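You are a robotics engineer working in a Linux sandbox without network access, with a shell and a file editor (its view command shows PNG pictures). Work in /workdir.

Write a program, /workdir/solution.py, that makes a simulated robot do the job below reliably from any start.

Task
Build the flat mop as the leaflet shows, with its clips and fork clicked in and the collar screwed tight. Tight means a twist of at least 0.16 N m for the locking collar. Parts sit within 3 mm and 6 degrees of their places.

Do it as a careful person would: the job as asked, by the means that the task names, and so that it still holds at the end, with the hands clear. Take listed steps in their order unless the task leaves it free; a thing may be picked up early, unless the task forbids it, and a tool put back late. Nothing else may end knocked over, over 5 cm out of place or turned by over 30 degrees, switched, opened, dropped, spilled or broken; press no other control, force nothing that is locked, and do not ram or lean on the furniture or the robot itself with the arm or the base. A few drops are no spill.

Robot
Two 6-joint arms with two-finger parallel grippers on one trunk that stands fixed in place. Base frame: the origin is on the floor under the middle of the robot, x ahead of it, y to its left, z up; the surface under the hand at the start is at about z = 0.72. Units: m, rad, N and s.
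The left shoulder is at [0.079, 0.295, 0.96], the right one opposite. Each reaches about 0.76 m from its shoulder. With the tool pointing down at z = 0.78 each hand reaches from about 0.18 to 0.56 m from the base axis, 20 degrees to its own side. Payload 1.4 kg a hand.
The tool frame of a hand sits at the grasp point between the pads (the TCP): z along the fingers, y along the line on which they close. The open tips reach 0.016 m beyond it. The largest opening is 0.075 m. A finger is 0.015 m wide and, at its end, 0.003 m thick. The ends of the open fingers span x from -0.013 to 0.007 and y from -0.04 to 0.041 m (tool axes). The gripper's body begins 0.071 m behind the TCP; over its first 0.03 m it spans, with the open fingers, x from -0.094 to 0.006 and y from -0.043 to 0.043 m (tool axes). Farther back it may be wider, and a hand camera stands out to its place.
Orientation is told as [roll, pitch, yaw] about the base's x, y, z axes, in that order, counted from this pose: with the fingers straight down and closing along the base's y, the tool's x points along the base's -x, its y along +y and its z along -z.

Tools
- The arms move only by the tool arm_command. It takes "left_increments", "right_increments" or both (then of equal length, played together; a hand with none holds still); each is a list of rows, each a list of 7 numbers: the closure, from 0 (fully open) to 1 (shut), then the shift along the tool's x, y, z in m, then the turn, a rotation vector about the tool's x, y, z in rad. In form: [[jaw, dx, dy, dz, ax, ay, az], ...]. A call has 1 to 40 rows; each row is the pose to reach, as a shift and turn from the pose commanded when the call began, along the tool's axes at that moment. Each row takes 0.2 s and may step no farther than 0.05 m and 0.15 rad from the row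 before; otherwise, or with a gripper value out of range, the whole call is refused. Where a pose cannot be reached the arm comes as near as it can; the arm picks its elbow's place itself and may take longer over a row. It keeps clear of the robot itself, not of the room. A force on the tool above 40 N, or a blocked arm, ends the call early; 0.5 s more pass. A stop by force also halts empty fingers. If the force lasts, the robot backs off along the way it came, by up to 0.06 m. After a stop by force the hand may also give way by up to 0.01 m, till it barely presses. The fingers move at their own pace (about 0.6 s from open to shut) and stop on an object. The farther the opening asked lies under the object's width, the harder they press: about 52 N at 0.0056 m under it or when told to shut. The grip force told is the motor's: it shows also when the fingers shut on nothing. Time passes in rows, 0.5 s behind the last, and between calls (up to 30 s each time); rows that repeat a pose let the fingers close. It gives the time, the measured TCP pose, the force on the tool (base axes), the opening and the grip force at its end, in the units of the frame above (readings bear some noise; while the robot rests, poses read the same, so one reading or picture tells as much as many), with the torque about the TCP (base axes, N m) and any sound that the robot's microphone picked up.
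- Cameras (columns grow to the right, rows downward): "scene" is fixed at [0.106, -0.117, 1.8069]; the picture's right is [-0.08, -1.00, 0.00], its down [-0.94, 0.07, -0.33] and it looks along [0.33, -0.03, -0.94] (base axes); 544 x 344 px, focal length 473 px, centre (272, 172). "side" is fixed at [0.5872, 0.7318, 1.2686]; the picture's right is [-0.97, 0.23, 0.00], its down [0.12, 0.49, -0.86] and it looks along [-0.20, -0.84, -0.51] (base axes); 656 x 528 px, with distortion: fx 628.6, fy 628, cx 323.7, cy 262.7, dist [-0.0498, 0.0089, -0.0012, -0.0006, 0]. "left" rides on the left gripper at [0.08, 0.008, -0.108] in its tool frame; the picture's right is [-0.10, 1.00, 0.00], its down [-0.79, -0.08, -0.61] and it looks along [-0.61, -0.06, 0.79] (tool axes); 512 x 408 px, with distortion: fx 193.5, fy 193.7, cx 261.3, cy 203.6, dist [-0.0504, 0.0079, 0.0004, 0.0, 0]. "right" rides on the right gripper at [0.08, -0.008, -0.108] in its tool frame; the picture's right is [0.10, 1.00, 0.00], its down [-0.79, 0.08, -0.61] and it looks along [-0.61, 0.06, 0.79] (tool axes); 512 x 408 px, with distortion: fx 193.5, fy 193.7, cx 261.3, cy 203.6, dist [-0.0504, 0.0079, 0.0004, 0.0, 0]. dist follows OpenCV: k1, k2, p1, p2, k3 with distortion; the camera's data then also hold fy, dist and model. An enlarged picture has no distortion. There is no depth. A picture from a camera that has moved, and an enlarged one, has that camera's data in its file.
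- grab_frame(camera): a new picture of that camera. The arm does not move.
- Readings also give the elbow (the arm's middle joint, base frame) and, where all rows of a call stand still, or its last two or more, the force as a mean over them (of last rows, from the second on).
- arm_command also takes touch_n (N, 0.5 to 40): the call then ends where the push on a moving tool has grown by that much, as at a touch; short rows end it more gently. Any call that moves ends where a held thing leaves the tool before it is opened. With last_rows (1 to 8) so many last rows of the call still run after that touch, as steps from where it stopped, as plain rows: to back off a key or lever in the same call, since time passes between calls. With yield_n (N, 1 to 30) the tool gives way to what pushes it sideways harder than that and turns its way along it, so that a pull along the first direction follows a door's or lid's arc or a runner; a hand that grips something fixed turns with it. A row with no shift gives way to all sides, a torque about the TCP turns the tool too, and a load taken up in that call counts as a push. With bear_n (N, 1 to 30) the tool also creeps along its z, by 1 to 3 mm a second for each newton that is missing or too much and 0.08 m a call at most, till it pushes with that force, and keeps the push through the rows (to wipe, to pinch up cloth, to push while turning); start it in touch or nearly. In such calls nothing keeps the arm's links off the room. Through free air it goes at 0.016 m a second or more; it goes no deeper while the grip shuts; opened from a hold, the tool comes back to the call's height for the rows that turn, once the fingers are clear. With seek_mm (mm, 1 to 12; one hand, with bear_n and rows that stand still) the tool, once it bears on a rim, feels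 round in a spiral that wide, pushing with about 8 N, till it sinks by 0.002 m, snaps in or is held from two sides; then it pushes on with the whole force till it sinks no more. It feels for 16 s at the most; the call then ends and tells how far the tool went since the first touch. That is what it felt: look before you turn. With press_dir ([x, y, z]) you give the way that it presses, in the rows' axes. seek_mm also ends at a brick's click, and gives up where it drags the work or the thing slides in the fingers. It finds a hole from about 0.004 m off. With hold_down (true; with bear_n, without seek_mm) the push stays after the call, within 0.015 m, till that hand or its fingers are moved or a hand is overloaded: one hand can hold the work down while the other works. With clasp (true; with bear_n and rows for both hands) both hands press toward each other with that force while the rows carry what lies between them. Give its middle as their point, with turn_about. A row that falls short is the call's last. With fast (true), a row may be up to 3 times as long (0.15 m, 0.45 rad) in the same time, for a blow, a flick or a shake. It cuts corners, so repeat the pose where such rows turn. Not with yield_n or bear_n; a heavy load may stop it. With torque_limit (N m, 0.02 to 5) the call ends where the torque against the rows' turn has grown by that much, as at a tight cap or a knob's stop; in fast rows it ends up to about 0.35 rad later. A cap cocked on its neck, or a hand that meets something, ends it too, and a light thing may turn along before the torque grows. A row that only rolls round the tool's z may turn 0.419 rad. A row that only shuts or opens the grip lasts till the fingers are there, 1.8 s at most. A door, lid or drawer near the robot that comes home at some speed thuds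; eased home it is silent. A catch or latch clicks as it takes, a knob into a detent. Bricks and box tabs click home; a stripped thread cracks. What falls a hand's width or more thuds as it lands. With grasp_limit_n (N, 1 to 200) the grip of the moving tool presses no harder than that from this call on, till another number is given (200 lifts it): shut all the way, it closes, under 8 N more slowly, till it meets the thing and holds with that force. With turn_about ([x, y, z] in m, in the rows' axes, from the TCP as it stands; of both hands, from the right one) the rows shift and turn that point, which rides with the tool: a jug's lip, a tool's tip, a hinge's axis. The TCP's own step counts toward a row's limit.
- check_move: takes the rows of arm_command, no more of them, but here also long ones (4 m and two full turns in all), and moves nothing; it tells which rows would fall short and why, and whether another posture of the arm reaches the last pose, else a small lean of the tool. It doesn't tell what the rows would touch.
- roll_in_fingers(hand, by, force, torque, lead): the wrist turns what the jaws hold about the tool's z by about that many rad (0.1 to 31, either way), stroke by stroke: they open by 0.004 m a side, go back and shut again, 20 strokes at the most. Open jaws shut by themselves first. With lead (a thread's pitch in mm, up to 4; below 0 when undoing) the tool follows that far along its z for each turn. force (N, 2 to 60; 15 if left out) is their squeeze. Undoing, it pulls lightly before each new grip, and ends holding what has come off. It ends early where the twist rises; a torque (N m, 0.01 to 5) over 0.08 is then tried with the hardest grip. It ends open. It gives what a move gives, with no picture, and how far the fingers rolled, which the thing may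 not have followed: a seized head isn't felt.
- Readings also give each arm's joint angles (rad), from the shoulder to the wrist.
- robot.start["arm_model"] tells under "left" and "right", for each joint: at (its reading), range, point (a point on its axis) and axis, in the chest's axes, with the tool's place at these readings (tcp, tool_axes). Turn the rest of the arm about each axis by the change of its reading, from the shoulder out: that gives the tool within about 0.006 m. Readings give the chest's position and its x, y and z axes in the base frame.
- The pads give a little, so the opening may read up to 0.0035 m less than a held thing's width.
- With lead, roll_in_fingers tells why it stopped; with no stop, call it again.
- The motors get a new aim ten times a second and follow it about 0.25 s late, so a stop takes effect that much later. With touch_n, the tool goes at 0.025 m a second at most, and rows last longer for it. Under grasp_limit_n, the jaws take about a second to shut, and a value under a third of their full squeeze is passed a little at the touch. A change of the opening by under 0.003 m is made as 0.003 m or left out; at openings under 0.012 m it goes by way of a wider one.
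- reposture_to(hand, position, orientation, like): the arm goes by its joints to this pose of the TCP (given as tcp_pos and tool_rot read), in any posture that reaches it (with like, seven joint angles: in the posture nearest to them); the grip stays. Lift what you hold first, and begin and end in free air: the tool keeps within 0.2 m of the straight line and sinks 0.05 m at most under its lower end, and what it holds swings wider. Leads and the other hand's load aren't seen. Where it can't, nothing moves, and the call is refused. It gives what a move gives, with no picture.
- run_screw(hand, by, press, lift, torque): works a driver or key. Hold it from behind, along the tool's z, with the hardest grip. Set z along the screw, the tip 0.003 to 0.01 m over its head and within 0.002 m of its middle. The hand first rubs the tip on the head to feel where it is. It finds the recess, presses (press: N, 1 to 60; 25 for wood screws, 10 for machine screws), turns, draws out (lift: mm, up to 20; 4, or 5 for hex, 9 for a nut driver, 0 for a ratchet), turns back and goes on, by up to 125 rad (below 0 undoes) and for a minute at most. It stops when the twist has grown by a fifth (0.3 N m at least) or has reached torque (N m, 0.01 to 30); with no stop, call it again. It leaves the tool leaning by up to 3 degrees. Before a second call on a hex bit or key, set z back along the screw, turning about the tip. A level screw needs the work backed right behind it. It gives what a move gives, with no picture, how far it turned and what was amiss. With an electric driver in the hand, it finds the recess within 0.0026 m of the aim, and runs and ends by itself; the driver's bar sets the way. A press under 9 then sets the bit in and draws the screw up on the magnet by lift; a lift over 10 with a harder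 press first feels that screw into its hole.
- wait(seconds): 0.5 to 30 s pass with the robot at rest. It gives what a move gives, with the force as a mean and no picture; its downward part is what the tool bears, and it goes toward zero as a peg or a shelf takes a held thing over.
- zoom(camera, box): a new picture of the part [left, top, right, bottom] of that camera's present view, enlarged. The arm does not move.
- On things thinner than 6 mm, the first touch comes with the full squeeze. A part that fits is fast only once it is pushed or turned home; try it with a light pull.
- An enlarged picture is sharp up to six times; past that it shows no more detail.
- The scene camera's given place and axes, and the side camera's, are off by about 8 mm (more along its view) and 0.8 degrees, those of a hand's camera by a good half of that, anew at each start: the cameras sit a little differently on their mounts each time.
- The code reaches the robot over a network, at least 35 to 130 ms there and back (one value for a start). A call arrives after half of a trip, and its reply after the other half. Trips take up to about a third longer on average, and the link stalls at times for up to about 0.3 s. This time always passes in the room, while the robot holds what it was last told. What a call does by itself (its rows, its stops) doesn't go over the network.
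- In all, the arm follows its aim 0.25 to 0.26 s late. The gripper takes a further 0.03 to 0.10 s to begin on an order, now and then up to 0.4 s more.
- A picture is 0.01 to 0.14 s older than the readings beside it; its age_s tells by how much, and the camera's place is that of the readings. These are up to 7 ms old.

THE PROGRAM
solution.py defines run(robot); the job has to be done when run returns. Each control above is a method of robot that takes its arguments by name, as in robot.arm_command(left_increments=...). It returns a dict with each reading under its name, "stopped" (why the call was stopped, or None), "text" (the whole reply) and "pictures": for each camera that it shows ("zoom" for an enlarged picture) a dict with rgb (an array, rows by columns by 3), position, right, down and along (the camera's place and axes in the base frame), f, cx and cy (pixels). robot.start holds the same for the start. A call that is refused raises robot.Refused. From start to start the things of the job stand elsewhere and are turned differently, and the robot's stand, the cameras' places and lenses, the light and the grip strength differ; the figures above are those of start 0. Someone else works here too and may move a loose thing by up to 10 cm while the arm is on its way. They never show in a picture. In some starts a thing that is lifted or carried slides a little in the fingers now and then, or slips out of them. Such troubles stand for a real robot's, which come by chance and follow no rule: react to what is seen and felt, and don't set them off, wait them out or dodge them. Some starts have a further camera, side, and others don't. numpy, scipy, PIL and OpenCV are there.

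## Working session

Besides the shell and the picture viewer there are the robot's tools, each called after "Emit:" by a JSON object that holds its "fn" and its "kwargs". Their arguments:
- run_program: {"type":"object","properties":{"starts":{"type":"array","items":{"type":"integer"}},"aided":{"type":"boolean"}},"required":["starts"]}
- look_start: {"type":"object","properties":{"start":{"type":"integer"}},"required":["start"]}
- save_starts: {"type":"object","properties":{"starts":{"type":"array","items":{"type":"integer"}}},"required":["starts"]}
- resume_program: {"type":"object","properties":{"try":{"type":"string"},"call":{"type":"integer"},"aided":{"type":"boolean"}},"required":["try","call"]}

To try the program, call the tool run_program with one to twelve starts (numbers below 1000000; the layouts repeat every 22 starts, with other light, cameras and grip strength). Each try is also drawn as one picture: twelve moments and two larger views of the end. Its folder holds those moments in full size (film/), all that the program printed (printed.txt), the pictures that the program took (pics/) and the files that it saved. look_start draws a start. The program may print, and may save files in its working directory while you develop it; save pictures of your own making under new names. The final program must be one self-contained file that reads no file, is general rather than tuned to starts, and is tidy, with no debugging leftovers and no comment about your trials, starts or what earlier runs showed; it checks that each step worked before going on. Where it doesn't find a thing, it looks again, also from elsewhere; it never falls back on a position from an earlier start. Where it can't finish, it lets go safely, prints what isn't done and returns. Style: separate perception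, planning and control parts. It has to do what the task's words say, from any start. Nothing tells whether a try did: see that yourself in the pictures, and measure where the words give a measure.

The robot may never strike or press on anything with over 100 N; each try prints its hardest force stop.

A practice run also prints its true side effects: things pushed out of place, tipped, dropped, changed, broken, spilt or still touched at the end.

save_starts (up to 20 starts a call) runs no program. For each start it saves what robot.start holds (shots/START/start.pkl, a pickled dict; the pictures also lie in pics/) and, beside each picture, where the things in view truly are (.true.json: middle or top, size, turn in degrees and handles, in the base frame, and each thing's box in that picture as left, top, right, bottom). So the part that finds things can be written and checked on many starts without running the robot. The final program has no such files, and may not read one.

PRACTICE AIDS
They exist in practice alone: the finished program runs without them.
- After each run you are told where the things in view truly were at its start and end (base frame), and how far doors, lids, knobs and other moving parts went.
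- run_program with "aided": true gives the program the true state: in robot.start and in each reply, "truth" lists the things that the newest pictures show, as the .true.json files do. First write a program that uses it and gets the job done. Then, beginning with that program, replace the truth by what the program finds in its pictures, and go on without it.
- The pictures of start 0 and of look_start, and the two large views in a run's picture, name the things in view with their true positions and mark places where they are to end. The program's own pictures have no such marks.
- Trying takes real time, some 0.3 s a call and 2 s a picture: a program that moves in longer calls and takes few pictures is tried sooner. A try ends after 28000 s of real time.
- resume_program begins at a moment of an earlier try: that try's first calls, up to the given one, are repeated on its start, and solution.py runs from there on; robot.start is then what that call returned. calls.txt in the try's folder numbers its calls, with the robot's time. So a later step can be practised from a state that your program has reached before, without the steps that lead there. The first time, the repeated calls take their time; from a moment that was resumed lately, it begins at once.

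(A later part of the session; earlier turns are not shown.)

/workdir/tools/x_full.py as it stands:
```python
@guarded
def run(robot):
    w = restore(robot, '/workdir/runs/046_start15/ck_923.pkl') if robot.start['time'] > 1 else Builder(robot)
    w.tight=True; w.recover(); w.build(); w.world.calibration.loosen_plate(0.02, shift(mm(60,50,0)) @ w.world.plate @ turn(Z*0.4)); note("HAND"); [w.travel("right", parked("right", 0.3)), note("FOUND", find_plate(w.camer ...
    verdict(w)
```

View /workdir/view/a.png

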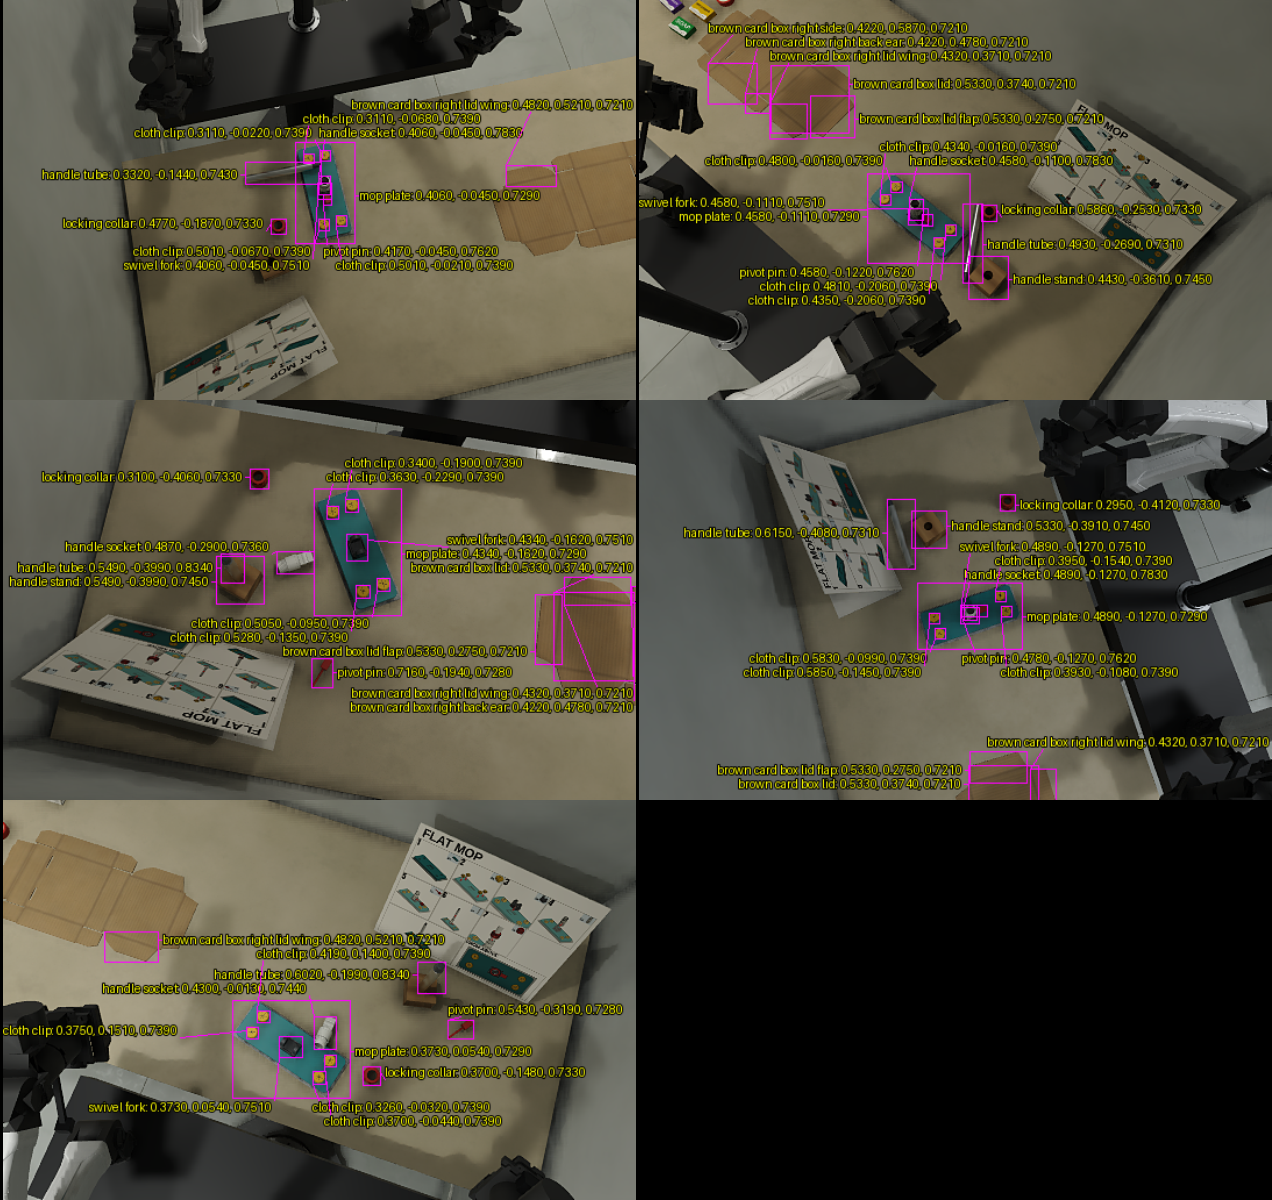

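```bash
cd /workdir; ls; wc -l src/*; cat tools/mk.sh; cat tools/build.py
```

```text
exp.py
pics
runs
shots
solution.py
src
src_bak_025
src_bak_030
src_bak_031
src_bak_033
src_bak_036
src_bak_042
start0
tools
view
   204 src/a_geometry.py
    62 src/b_kinematics.py
   307 src/c_models.py
   279 src/d_perception.py
    70 src/e_calibration.py
   160 src/e_search.py
   269 src/e_vision.py
   149 src/f_planning.py
   239 src/g_transfer.py
   167 src/h_control.py
   250 src/i_worker.py
   343 src/j_fitter.py
    97 src/k_screw.py
   139 src/l_main.py
  2735 total
#!/bin/bash
# tools/mk.sh [checkpoint]  -> debug build
cd /workdir
cat > tools/x_full.py <<F
@guarded
def run(robot):
    w = restore(robot, '/workdir/runs/$1') if robot.start['time'] > 1 else Builder(robot)
    ${2:-w.build()}
    verdict(w)
F
python tools/build.py tools/x_debug.py tools/x_full.py
cd /tmp && python -c "
import sys; sys.path.insert(0,'/workdir'); import solution"
import glob,sys
def build(extra=None,out='/workdir/solution.py',upto=None):
    fs=[f for f in sorted(glob.glob('/workdir/src/[a-z]_*.py')) if upto is None or f.split('/')[-1][0]<=upto]
    s='\n\n'.join(open(f).read().strip('\n')+'\n' for f in fs)
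    for e in (extra or []): s+='\n\n'+open(e).read()
    if out: open(out,'w').write(s)
    return s
if __name__=='__main__': build(sys.argv[1:])
```

```bash
cd /workdir; cat src/a_geometry.py src/b_kinematics.py src/c_models.py
```

```text
"""Builds the flat mop with two arms: clips, fork, socket, pin, tube and collar.

The file has four parts: geometry and part models, perception, planning and control.
Poses are 4 x 4 matrices; units are m, rad, N and s.
"""
import itertools
import re
from contextlib import contextmanager, nullcontext, suppress
from copy import copy
from dataclasses import dataclass, field, replace
from functools import cached_property

import cv2
import numpy as np
from scipy.sparse.csgraph import dijkstra
from scipy.spatial import ConvexHull
from scipy.spatial.distance import cdist
from scipy.spatial.transform import Rotation

MM = 1e-3
DEG = np.pi / 180
X, Y, Z = np.eye(3)
TABLE_Z = 0.72


class Trouble(Exception):
    """A step did not work out; the message says how."""


# =============================================================================
# Geometry
# =============================================================================

def unit(v):
    v = np.asarray(v, float)
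    return v / np.maximum(np.linalg.norm(v, axis=-1, keepdims=True), 1e-12)


def rot(vector):
    return cv2.Rodrigues(np.asarray(vector, float))[0]


def rotvec(R):
    return Rotation.from_matrix(R).as_rotvec()


def pose(R=None, p=(0, 0, 0)):
    T = np.eye(4)
    if R is not None:
        T[:3, :3] = R
    T[:3, 3] = p
    return T


def shift(v):
    return pose(None, v)


def turn(vector, about=(0, 0, 0)):
    R = rot(vector)
    return pose(R, about - R @ about)


def inv(T):
    return pose(T[:3, :3].T, -T[:3, :3].T @ T[:3, 3])


def apply(T, points):
    return np.asarray(points) @ T[:3, :3].T + T[:3, 3]


def nudge(T, step):
    """T shifted by step[:3] and turned about its own origin by step[3:], in the outer axes."""
    return pose(rot(step[3:]) @ T[:3, :3], T[:3, 3] + step[:3])


def gap(A, B):
    """The step that nudges A onto B."""
    return np.r_[B[:3, 3] - A[:3, 3], rotvec(B[:3, :3] @ A[:3, :3].T)]


def between(A, B, share):
    return nudge(A, gap(A, B) * share)


def angle(a, b):
    return np.arccos(np.clip(unit(a) @ unit(b), -1, 1))


def wrap(a, period=2 * np.pi):
    return (a + period / 2) % period - period / 2


def ramp(x, low, high):
    return np.clip((x - low) / (high - low), 0, 1)


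def heading(v):
    return np.arctan2(v[1], v[0])


def align(a, b):
    """The least rotation that takes direction a onto b."""
    axis = np.cross(a, b)
    if np.linalg.norm(axis) < 1e-9:
        axis = np.cross(a, X if abs(a[0]) < 0.9 else Y)
    return rot(unit(axis) * angle(a, b))


def frame_along(axis, origin=(0, 0, 0)):
    return pose(align(Z, axis), origin)


def transforms(R, p):
    """Poses (..., 4, 4) from rotations (..., 3, 3) and places (..., 3)."""
    T = np.zeros(np.broadcast_shapes(np.shape(R)[:-2], np.shape(p)[:-1]) + (4, 4))
    T[..., :3, :3], T[..., :3, 3], T[..., 3, 3] = R, p, 1
    return T


def spins(axis, angles):
    """Rotations (..., 3, 3) about one axis."""
    K = np.cross(np.eye(3), axis)
    a = np.asarray(angles, float)[..., None, None]
    return np.eye(3) + np.sin(a) * K + (1 - np.cos(a)) * K @ K


class Solid:
    """A convex body, kept as its corners and its bounding planes."""

    def __init__(self, corners, planes=None):
        self.corners = np.asarray(corners, float)
        if planes is None:
            planes = ConvexHull(self.corners).equations
            planes = planes[np.unique(np.round(planes, 6), axis=0, return_index=True)[1]]
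        self.planes = planes
        self.low, self.high = self.corners.min(axis=0), self.corners.max(axis=0)

    def moved(self, T):
        return Solid(apply(T, self.corners), self.planes @ inv(T))

    def grown(self, margin):
        solid = Solid(self.corners, self.planes - (0, 0, 0, margin))
        solid.low, solid.high = self.low - margin, self.high + margin
        return solid

    def crossed(self, eye, points, margin=0.0):
        """Whether the line of sight from eye to each point runs through the body."""
        height = self.planes[:, :3] @ eye + self.planes[:, 3] - margin
        slope = (points - eye) @ self.planes[:, :3].T
        slope[np.abs(slope) < 1e-12] = 1e-12
        at = -height / slope
        enter = np.where(slope < 0, at, 0).max(axis=1)
        leave = np.where(slope > 0, at, 1).min(axis=1)
        return np.maximum(enter, 0) < np.minimum(leave, 1)

    def distance(self, points):
        """A lower bound of each point's distance from the body; below zero inside."""
        return (points @ self.planes[:, :3].T + self.planes[:, 3]).max(axis=-1)

    def edges(self):
        """Both ends of every edge and the normals of the two faces that meet in it."""
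        hull = ConvexHull(self.corners)
        normals = hull.equations[:, :3]
        face, corner = np.nonzero(hull.neighbors > np.arange(len(normals))[:, None])
        other = hull.neighbors[face, corner]
        bent = (normals[face] * normals[other]).sum(axis=1) < 0.9999
        ends = [self.corners[hull.simplices[face, (corner + k) % 3]][bent] for k in (1, 2)]
        return ends[0], ends[1], normals[face][bent], normals[other][bent]

    def skin(self, spacing):
        """Points spread over the surface about that far apart, with their normals."""
        hull = ConvexHull(self.corners)
        a, b, c = self.corners[hull.simplices].transpose(1, 0, 2)
        area = np.cumsum(np.linalg.norm(np.cross(b - a, c - a), axis=1)) / 2
        k = np.arange(int(area[-1] / spacing**2) + 1) + 0.5
        face = np.searchsorted(area, k / len(k) * area[-1])
        u, v = np.sqrt(k * 0.7548777 % 1)[:, None], (k * 0.5698403 % 1)[:, None]
        return a[face] * (1 - u) + b[face] * u * (1 - v) + c[face] * u * v, hull.equations[face, :3]

    def cloud(self, spacing):
        return np.vstack([self.corners, self.skin(spacing)[0]])


def hidden(solids, eye, points, margin=0.0):
    """Whether any of the solids lies between the eye and each point."""
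    result = np.zeros(len(points), bool)
    for solid in solids:
        result |= solid.crossed(eye, points, margin)
    return result


def box(low, high):
    return Solid(list(itertools.product(*zip(low, high))))


def ring(radius, z, count=32):
    a = (np.arange(count) + 0.5) * 2 * np.pi / count
    return np.c_[radius * np.cos(a), radius * np.sin(a), np.full(count, z)]


def drum(profile, frame=np.eye(4), count=32):
    """A round convex body about the frame's z from (radius, z) pairs."""
    return Solid(apply(frame, np.vstack([ring(r, z, count) for r, z in profile])))


# =============================================================================
# The arms' kinematics
# =============================================================================

HANDS = ("left", "right")
ARM_BASE = {"left": np.array([0.06, 0.3, 0.96]), "right": np.array([0.06, -0.3, 0.96])}
TOOL_DOWN = np.diag([-1.0, 1.0, -1.0])
SHOULDER_OUT, UPPER_ARM, FOREARM, FOREARM_BEND = 0.02, 0.264, 0.25224, 0.24017
WRIST_LINK = 0.074
WRIST_IN_TOOL = np.array([-0.044, 0.0, -0.1663])
JOINT_AXES = np.array([Z, Y, Y, Y, X, Z])
JOINT_STIFFNESS = np.array([80.0, 80, 80, 12, 12, 12])
JOINT_LOW = np.array([-2.58, -1.535, FOREARM_BEND, -1.535, -1.535, -2.059])
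JOINT_HIGH = np.array([2.58, 2.059, 3.054, 1.535, 1.535, 2.059])


def tool_pose(p, yaw=0.0, tilt=0.0):
    """Fingers closing level; a positive tilt points them along the yaw with the camera below."""
    return pose(rot(Z * yaw) @ rot(-Y * tilt) @ TOOL_DOWN, p)


def links(hand, q):
    """The frames (..., 7, 4, 4) behind each of the six joints and at the tool, for angles (..., 6)."""
    offsets = (ARM_BASE[hand], SHOULDER_OUT * X, UPPER_ARM * Z, FOREARM * rot(-Y * FOREARM_BEND)[:, 2],
               WRIST_LINK * Z, 0 * Z)
    frames = [np.eye(4)]
    for k, (offset, axis) in enumerate(zip(offsets, JOINT_AXES)):
        frames.append(frames[-1] @ transforms(spins(axis, q[..., k]), offset))
    return np.stack(frames[1:] + [frames[-1] @ shift(-WRIST_IN_TOOL)], axis=-3)


def forward(hand, q):
    return links(hand, np.asarray(q))[..., -1, :, :]


def give(hand, q, point, force):
    """By how much the joints' aims must lead them for the hand to exert this force at a point."""
    frames = links(hand, q)[:6]
    axes = (frames[:, :3, :3] @ JOINT_AXES[..., None])[..., 0]
    return (axes * np.cross(point - frames[:, :3, 3], force)).sum(axis=1) / JOINT_STIFFNESS


def inverse(hand, T):
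    """Elbow-up joint angles for poses (..., 4, 4), and the spare reach."""
    R = T[..., :3, :3]
    wrist = T[..., :3, 3] + R @ WRIST_IN_TOOL - ARM_BASE[hand]
    q0 = np.arctan2(wrist[..., 1], wrist[..., 0])
    out = np.stack([np.cos(q0), np.sin(q0), 0 * q0], axis=-1)
    side = np.stack([-np.sin(q0), np.cos(q0), 0 * q0], axis=-1)
    lateral = np.einsum("...i,...ij->...j", side, R)
    pitch = wrap(np.arctan2((out * R[..., 2]).sum(-1), R[..., 2, 2]) - 2.4) + 2.4
    r = np.hypot(wrist[..., 0], wrist[..., 1]) - SHOULDER_OUT - WRIST_LINK * np.sin(pitch)
    h = wrist[..., 2] - WRIST_LINK * np.cos(pitch)
    span = np.hypot(r, h)
    bend = np.arccos(np.clip((span**2 - UPPER_ARM**2 - FOREARM**2) / (2 * UPPER_ARM * FOREARM), -1, 1))
    q1 = np.arctan2(r, h) - np.arctan2(FOREARM * np.sin(bend), UPPER_ARM + FOREARM * np.cos(bend))
    q2 = bend + FOREARM_BEND
    q = np.stack([q0, q1, q2, pitch - q1 - q2, -np.arcsin(np.clip(lateral[..., 2], -1, 1)),
                  np.arctan2(lateral[..., 0], lateral[..., 1])], axis=-1)
    return q, np.minimum(UPPER_ARM + FOREARM - span, span - 0.095)
# =============================================================================
# Models of the parts and the hands
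# =============================================================================

COLOURS = TEAL, YELLOW, RED, DARK, GREY, WOOD, METAL, CLOTH = range(8)
ALONG_X, QUARTER_TURN = rot(Y * np.pi / 2), turn(Z * np.pi / 2)


@dataclass
class Shape:
    """What a camera can see of a rigid thing: convex solids with their colours, their edges and their skin.

    An edge sample has the columns: point, tangent, the normals of its two faces, rounding, colour.
    A skin sample has: point, normal, colour.
    """
    solids: list
    colours: list
    edges: np.ndarray
    skin: np.ndarray

    def moved(self, T):
        edges, skin = self.edges.copy(), self.skin.copy()
        for samples, vectors in ((edges, 4), (skin, 2)):
            for k in range(vectors):
                samples[:, 3 * k:3 * k + 3] = samples[:, 3 * k:3 * k + 3] @ T[:3, :3].T
            samples[:, :3] += T[:3, 3]
        return Shape([solid.moved(T) for solid in self.solids], self.colours, edges, skin)

    def __add__(self, other):
        return Shape(self.solids + other.solids, self.colours + other.colours,
                     np.vstack([self.edges, other.edges]), np.vstack([self.skin, other.skin]))

    def faceless(self, margin=0.0):
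        return Shape([solid.grown(margin) for solid in self.solids], self.colours, self.edges[:0], self.skin[:0])

    @property
    def corners(self):
        return np.vstack([solid.corners for solid in self.solids])


def sample_lines(a, b, spacing):
    """Points along the lines from a to b, and the line that each one belongs to."""
    counts = np.maximum(1, np.round(np.linalg.norm(b - a, axis=1) / spacing)).astype(int)
    line = np.repeat(np.arange(len(a)), counts)
    share = np.concatenate([(np.arange(n) + 0.5) / n for n in counts])
    return a[line] + (b - a)[line] * share[:, None], line


def body(colour, solids, rounding=0.8 * MM, spacing=2.5 * MM):
    edges, skin = [], []
    for solid in solids:
        a, b, left, right = solid.edges()
        points, line = sample_lines(a, b, spacing)
        left, right = left[line], right[line]
        core = points - rounding * (left + right) / (1 + np.maximum((left * right).sum(1, keepdims=True), 0))
        edges.append(np.c_[core, unit(b - a)[line], left, right, np.tile([rounding, colour], (len(line), 1))])
        points, normals = solid.skin(1.6 * spacing)
        skin.append(np.c_[points, normals, np.full(len(points), colour)])
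    return Shape(list(solids), [colour] * len(solids), np.vstack(edges), np.vstack(skin))


def rim(colour, outline, frame, spacing=2.5 * MM):
    """The edge of an opening in the face whose normal is the frame's z."""
    following = np.roll(outline, -1, axis=0)
    points, line = sample_lines(outline, following, spacing)
    edges = np.c_[points, unit(following - outline)[line], np.tile([*Z, *Z, 0, colour], (len(line), 1))]
    return Shape([], [], edges, np.zeros((0, 7))).moved(frame)


def mm(*values):
    return np.array(values, float) * MM


def mm_box(x, y, z):
    return box(*mm(x, y, z).T)


def mm_drum(*profile, frame=np.eye(4), count=32):
    return drum(mm(*profile), frame, count)


def cross_hole(colour, radius, x, z):
    """The mouth of a hole along x, in the face that looks away from the middle."""
    return rim(colour, ring(radius * MM, 0, 16), pose(rot(Y * np.sign(x) * np.pi / 2), mm(x, 0, z)))


PLATE_TOP = 18 * MM
CLIP_HOLES = mm((95, 23, 0), (95, -23, 0), (-95, 23, 0), (-95, -23, 0))
CLIP_STEM, CLIP_HEIGHT = mm(9, 19)
RECESS_DEPTH, FORK_BASE, FORK_HALF, FORK_HEIGHT, HINGE_HEIGHT = mm(9, 14.3, 21.5, 43.8, 32.8)
SOCKET_HEIGHT, SOCKET_BORE, SOCKET_THREAD, SOCKET_HOLE = mm(78, 40, 17.5, 18.5)
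PIN_LENGTH, TUBE_LENGTH, COLLAR_HEIGHT, STAND_HEIGHT, STAND_FLOOR = mm(46, 212, 27, 50, 8)
COLLAR_GRIP, COLLAR_LIP, COLLAR_WIDTH = mm(11, 21, 39)


def plate_shape():
    corners = [ring(12.2 * MM, z * MM) + mm(x, y, 0) for x in (-117.5, 117.5) for y in (-35.2, 35.2) for z in (0, -11.5)]
    shape = body(TEAL, [Solid(np.vstack(corners))], 0.3 * MM, 4 * MM)
    for hole in CLIP_HOLES:
        shape += rim(TEAL, ring(7.9 * MM, 0, 16), shift(hole))
    recess = mm((22.5, 17.5, 0), (-22.5, 17.5, 0), (-22.5, -17.5, 0), (22.5, -17.5, 0))
    shape += rim(TEAL, recess, np.eye(4), 4 * MM)
    cloth = mm_box((-135, 135), (-52.5, 52.5), (-18, -12.5))
    return shape + Shape([cloth], [CLOTH], shape.edges[:0], shape.skin[:0])


def clip_shape():
    return body(YELLOW, [mm_drum((5.7, 0), (7.1, 1.4), (7.1, 9)), mm_drum((14, 9), (14, 16.8), (12, 19))], 0.2 * MM)


def fork_shape():
    solids = [mm_box((-21.5, 21.5), (-16.4, 16.4), (0, 14.3))]
    holes = []
    for side in (-1, 1):
        top = [(10.9 * np.cos(a), 32.9 + 10.9 * np.sin(a)) for a in np.linspace(0, np.pi, 11)]
        profile = top + [(-10.9, 14.3), (10.9, 14.3)]
        solids.append(Solid(mm(*[(side * x, y, z) for x in (12.5, 21.6) for y, z in profile])))
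        solids.append(mm_box((-12.6, 12.6), (side * 13.8, side * 16.6), (14.3, 19.5)))
        outer = cross_hole(DARK, 3.7, 21.6, 32.8)
        holes += [outer.moved(turn(Z * np.pi * (side < 0))), outer.moved(turn(Z * np.pi * (side < 0)) @ shift(mm(-34.1, 0, 0)))]
    return sum(holes, body(DARK, solids))


def socket_shape():
    shape = body(GREY, [mm_box((-11.8, 11.8), (-11, 11), (0, 33.4)), mm_drum((16, 33.4), (16, 60.3)),
                        mm_drum((14.15, 60.3), (14.15, 78))], 0.5 * MM)
    shape += rim(GREY, ring(11.5 * MM, 0), shift(Z * SOCKET_HEIGHT))
    return shape + cross_hole(GREY, 3.2, 11.8, 18.2) + cross_hole(GREY, 3.2, -11.8, 18.2)


def pin_shape():
    shaft = mm_drum((2.45, 0), (2.45, 43.6), (0.8, 46), frame=pose(ALONG_X), count=16)
    return body(RED, [mm_box((-23.8, 0), (-7.9, 7.9), (-7.9, 7.9))], 1.5 * MM, 2 * MM) + body(RED, [shaft], 0, 2 * MM)


def tube_shape():
    return (body(METAL, [mm_drum((11, 0), (11, 190))], 0.3 * MM, 4 * MM)
            + body(DARK, [mm_drum((8, 190), (8, 210), (6.2, 212))], 0.3 * MM))


def knob_shape():
    """The end of the knob on the tube, which is all that shows of it through the collar."""
    shape = body(DARK, [mm_drum((8, -22), (8, -2), (6.2, 0))], 0.1 * MM, 1.5 * MM)
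    return replace(shape, edges=shape.edges[shape.edges[:, 2] > -3 * MM], skin=shape.skin[shape.skin[:, 2] > -3 * MM])


def collar_shape():
    shape = body(RED, [mm_drum((19.6, 0), (19.6, 20.4)), mm_drum((18.1, 20.4), (18.1, 27))], 1 * MM)
    return (shape + rim(RED, ring(12.3 * MM, 0), shift(Z * COLLAR_HEIGHT))
            + rim(RED, ring(14.7 * MM, 0), turn(X * np.pi)))


def stand_shape():
    return body(WOOD, [mm_box((-35, 35), (-35, 35), (0, 50))], 0.3 * MM, 4 * MM)


def leaflet_shape():
    """The leaning sheet with its large picture of the plate, which lies over the origin."""
    def sheet(colour, sides, ends, lift):
        return body(colour, [Solid(mm(*[(0.516 * s - 24 - lift + d, y, 0.855 * s) for s in ends for y in sides
                                        for d in (0, 0.5)]))], 0, 8 * MM)

    prop = Solid(mm(*[(x, y, z) for x, z in ((-23, 0), (137, 265), (170, 0)) for y in (-108, 312)]))
    paper, picture = sheet(CLOTH, (-108, 312), (0, 310), 0), sheet(TEAL, (-86, 86), (14, 80), 1)
    return picture + Shape([prop], [CLOTH], paper.edges, paper.skin[::12])


FINGER_TIP = mm((5.8, 16, 2.8), (-5.3, 16, 1.7), (-21.5, -3, 3.8), (5.7, -3, 6.3))
FINGER_MIDDLE = mm((5.7, -3, 6.3), (-21.5, -3, 3.8), (-43, -30, 15), (6, -30, 17))
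FINGER_ROOT = mm((6, -30, 17), (-43, -30, 15), (-94, -55, 22), (-94, -66, 22), (7, -66, 22), (7, -55, 22))
FINGERS = [[Solid([(x, side * y, z) for x, z, thickness in profile for y in (0, thickness)])
            for profile in (FINGER_TIP, FINGER_MIDDLE, FINGER_ROOT)] for side in (-1, 1)]
FINGER_REACH, WIDEST, FINGER_GAP = mm(16, 75, 20)
PADS, CAMERA = mm((0, 0, 11), (80, 0, -108))
HAND_BODY = [mm_box((-94, 6), (-43, 43), (-87, -58)), mm_box((-94, -70), (-20, 20), (-110, -87)),
             mm_drum((30, -190), (30, -87), frame=shift(mm(-44, 0, 0)), count=12),
             mm_box((-14, 78), (-12, 12), (-130, -114)),
             mm_box((-16, 16), (-23, 23), (-14, 14)).moved(pose(rot(-Y * 37 * DEG), mm(91, 0, -121)))]
FINGER_CLOUDS = [np.vstack([solid.cloud(9 * MM) for solid in finger]) for finger in FINGERS]
BODY_CLOUD = np.vstack([solid.cloud(14 * MM) for solid in HAND_BODY])


def finger_solids(width):
    return [solid.moved(shift(Y * side * width / 2)) for side, finger in zip((-1, 1), FINGERS) for solid in finger]


def hand_cloud(width):
    return np.vstack([BODY_CLOUD, FINGER_CLOUDS[0] - Y * width / 2, FINGER_CLOUDS[1] + Y * width / 2])


def fingertips_shape(width):
    shape = body(DARK, finger_solids(width)[::3], 0, 1.2 * MM)
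    shape.edges = shape.edges[shape.edges[:, 2] > FINGER_TIP[:, 1].min() + 0.5 * MM]
    return shape


def resting(shape, R):
    """The pose in which the shape, turned by R, lies on the table over the origin."""
    corners = shape.corners @ R.T
    middle = (corners.min(axis=0) + corners.max(axis=0)) / 2
    return pose(R, (-middle[0], -middle[1], TABLE_Z - corners[:, 2].min()))


@dataclass
class Grasp:
    """The tool's pose in a part's frame, the part's width between the pads, and how much less it is liked."""
    tool: np.ndarray
    width: float
    cost: float = 0.0


def pinches(point, axis, width, cost=0.0, short=0.0):
    """Grasps of a point of a part along a closing axis, from every side; the pads may stop short of it (all in mm)."""
    R = align(Y, axis) @ spins(Y, np.arange(0, 360, 3.75) * DEG)
    return [Grasp(T, width * MM, cost) for T in transforms(R, mm(*point) - R @ (PADS + short * MM * Z))]


@dataclass(eq=False)
class Kind:
    """A kind of part: its shape, how it can lie on the table and how it can be held.

    Its first rest is the usual one. It looks the same after a turn by the period about its z (0: any turn).
    """
    name: str
    shape: Shape
    colour: int
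    period: float
    rests: list
    grasps: list = field(default_factory=list)
    centred: bool = True

    def __post_init__(self):
        self.rests = [resting(self.shape, rot(vector)) if self.centred else shift(TABLE_Z * Z) for vector in self.rests]
        corners = self.shape.corners
        self.middle = (corners.min(axis=0) + corners.max(axis=0)) / 2
        self.radius = np.linalg.norm(corners - self.middle, axis=1).max()
        self.hull = Solid(corners)
        self.cloud = np.vstack([solid.cloud(10 * MM) for solid in self.shape.solids])
        self.twins = transforms(spins(Z, np.arange(0, 6.28, self.period or 15 * DEG)), 0 * Z)
        self.grasps = [grasp for grasp in self.grasps if min(
            solid.distance(apply(grasp.tool, BODY_CLOUD)).min() for solid in self.shape.solids) > 8 * MM]

    def twin_near(self, T, other):
        """The pose that looks like T and is turned least from the other."""
        R = T[:3, :3].T @ other[:3, :3]
        spin = np.arctan2(R[1, 0] - R[0, 1], R[0, 0] + R[1, 1])
        return T @ turn(Z * (spin - wrap(spin, self.period) if self.period else spin))


UPRIGHT, ON_SIDE, ON_END, UPSIDE_DOWN = 0 * X, X * np.pi / 2, Y * np.pi / 2, X * np.pi
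PLATE = Kind("plate", plate_shape(), TEAL, np.pi, [UPRIGHT])
LEAFLET = Kind("leaflet", leaflet_shape(), TEAL, 2 * np.pi, [UPRIGHT], centred=False)
STAND = Kind("stand", stand_shape(), WOOD, np.pi / 2, [UPRIGHT])
CLIP = Kind("clip", clip_shape(), YELLOW, 0, [UPRIGHT, UPSIDE_DOWN, ON_SIDE, X * 52.7 * DEG],
            pinches((0, 0, 17.5), Y, 28) + pinches((0, 0, 19), Y, 28, 0.3) + pinches((0, 0, 10.5), Y, 28, 1.5))
FORK = Kind("fork", fork_shape(), DARK, np.pi, [ON_SIDE, UPRIGHT, ON_END],
            pinches((0, 0, 27), X, 43) + pinches((17, 0, 22), Z, 44, 2) + pinches((17, 0, 22), -Z, 44, 2))
SOCKET = Kind("socket", socket_shape(), GREY, np.pi, [UPRIGHT, UPSIDE_DOWN, ON_SIDE, ON_END],
              [grasp for a in range(0, 180, 30) for grasp in pinches((0, 0, 47), rot(Z * a * DEG) @ X, 32)])
PIN = Kind("pin", pin_shape(), RED, 2 * np.pi, [UPRIGHT],
           [grasp for sign in (1, -1) for grasp in pinches((-14, 0, 2), sign * Y, 16) + pinches((-12, 0, 0), sign * X, 24, 4, 9)])
TUBE = Kind("tube", tube_shape(), METAL, 0, [ON_SIDE],
            pinches((0, 0, 100), Y, 22) + pinches((0, 0, 135), Y, 22, 0.3) + pinches((0, 0, 170), Y, 22, 0.6))
COLLAR = Kind("collar", collar_shape(), RED, 0, [UPRIGHT, UPSIDE_DOWN, ON_SIDE], pinches((0, 0, 11), Y, 39))


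def thumbs(point, way, yaws, width=0, hinge=Y):
    """Poses of the tool whose fingertips, that far apart, push a point of a part along a way (mm and degrees).

    The tool tilts about one of its axes, which stays level.
    """
    R = (spins(Z, np.array(yaws) * DEG)[:, None] @ TOOL_DOWN @ spins(hinge, np.arange(-50, 51, 5) * DEG)).reshape(-1, 3, 3)
    tips = mm(*itertools.product((-5.5, 5.5), (-3, 3), (0,)), *itertools.product((-12, 5.5), (-4, 4), (-8,)))
    places = mm(*point) - np.outer((way @ R @ tips.T).max(axis=1), way) - R @ (FINGER_REACH * Z)
    return [Grasp(T, width * MM) for T in transforms(R, places)]


@dataclass
class Step:
    """A step of the leaflet: the part's seats in the plate's frame, the way in (in its own axes) and how deep.

    The part counts as in if it is seen no more than the slack short of its seat. One that may need a last push
    also has the ways to give it one.
    """
    kind: Kind
    seats: list
    way: np.ndarray
    depth: float
    slack: float
    presses: list = ()


FORK_SEAT = shift(-RECESS_DEPTH * Z)
SOCKET_SEAT = FORK_SEAT @ shift(FORK_BASE * Z)
TUBE_SEAT = SOCKET_SEAT @ shift((SOCKET_HEIGHT - SOCKET_BORE) * Z)
COLLAR_SEAT = SOCKET_SEAT @ shift((SOCKET_HEIGHT - SOCKET_THREAD) * Z)
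PIN_SEATS = [turn(Z * a) @ FORK_SEAT @ shift((-FORK_HALF, 0, HINGE_HEIGHT)) for a in (0, np.pi)]
CLIP_SEATS = [shift(hole - CLIP_STEM * Z) for hole in CLIP_HOLES]
STEPS = [*[Step(CLIP, CLIP_SEATS, -Z, CLIP_STEM, 2 * MM, thumbs((0, 0, 19), -Z, [0]))] * 4,
         Step(FORK, [FORK_SEAT], -Z, RECESS_DEPTH, 1.5 * MM, thumbs((0, 0, 43.8), -Z, [90], 31)),
         Step(SOCKET, [SOCKET_SEAT], -Z, FORK_HEIGHT - FORK_BASE, 3.3 * MM,
              [Grasp(grasp.tool, grasp.width + FINGER_GAP) for grasp in SOCKET.grasps]),
         Step(PIN, PIN_SEATS, X, PIN_LENGTH, 2.8 * MM, thumbs((-23.8, 0, -3), X, range(0, 360, 15))),
         Step(TUBE, [TUBE_SEAT], -Z, SOCKET_BORE, 8 * MM),
         Step(COLLAR, [COLLAR_SEAT], -Z, TUBE_SEAT[2, 3] + TUBE_LENGTH - COLLAR_SEAT[2, 3], 25 * MM)]
STEP_OF = {step.kind: step for step in STEPS}
LEVELLING = Step(PIN, PIN_SEATS, -Z, 0, 0, thumbs((-17, 0, 7.9), -Z, np.r_[45:136:9, 225:316:9], 0, X))
```

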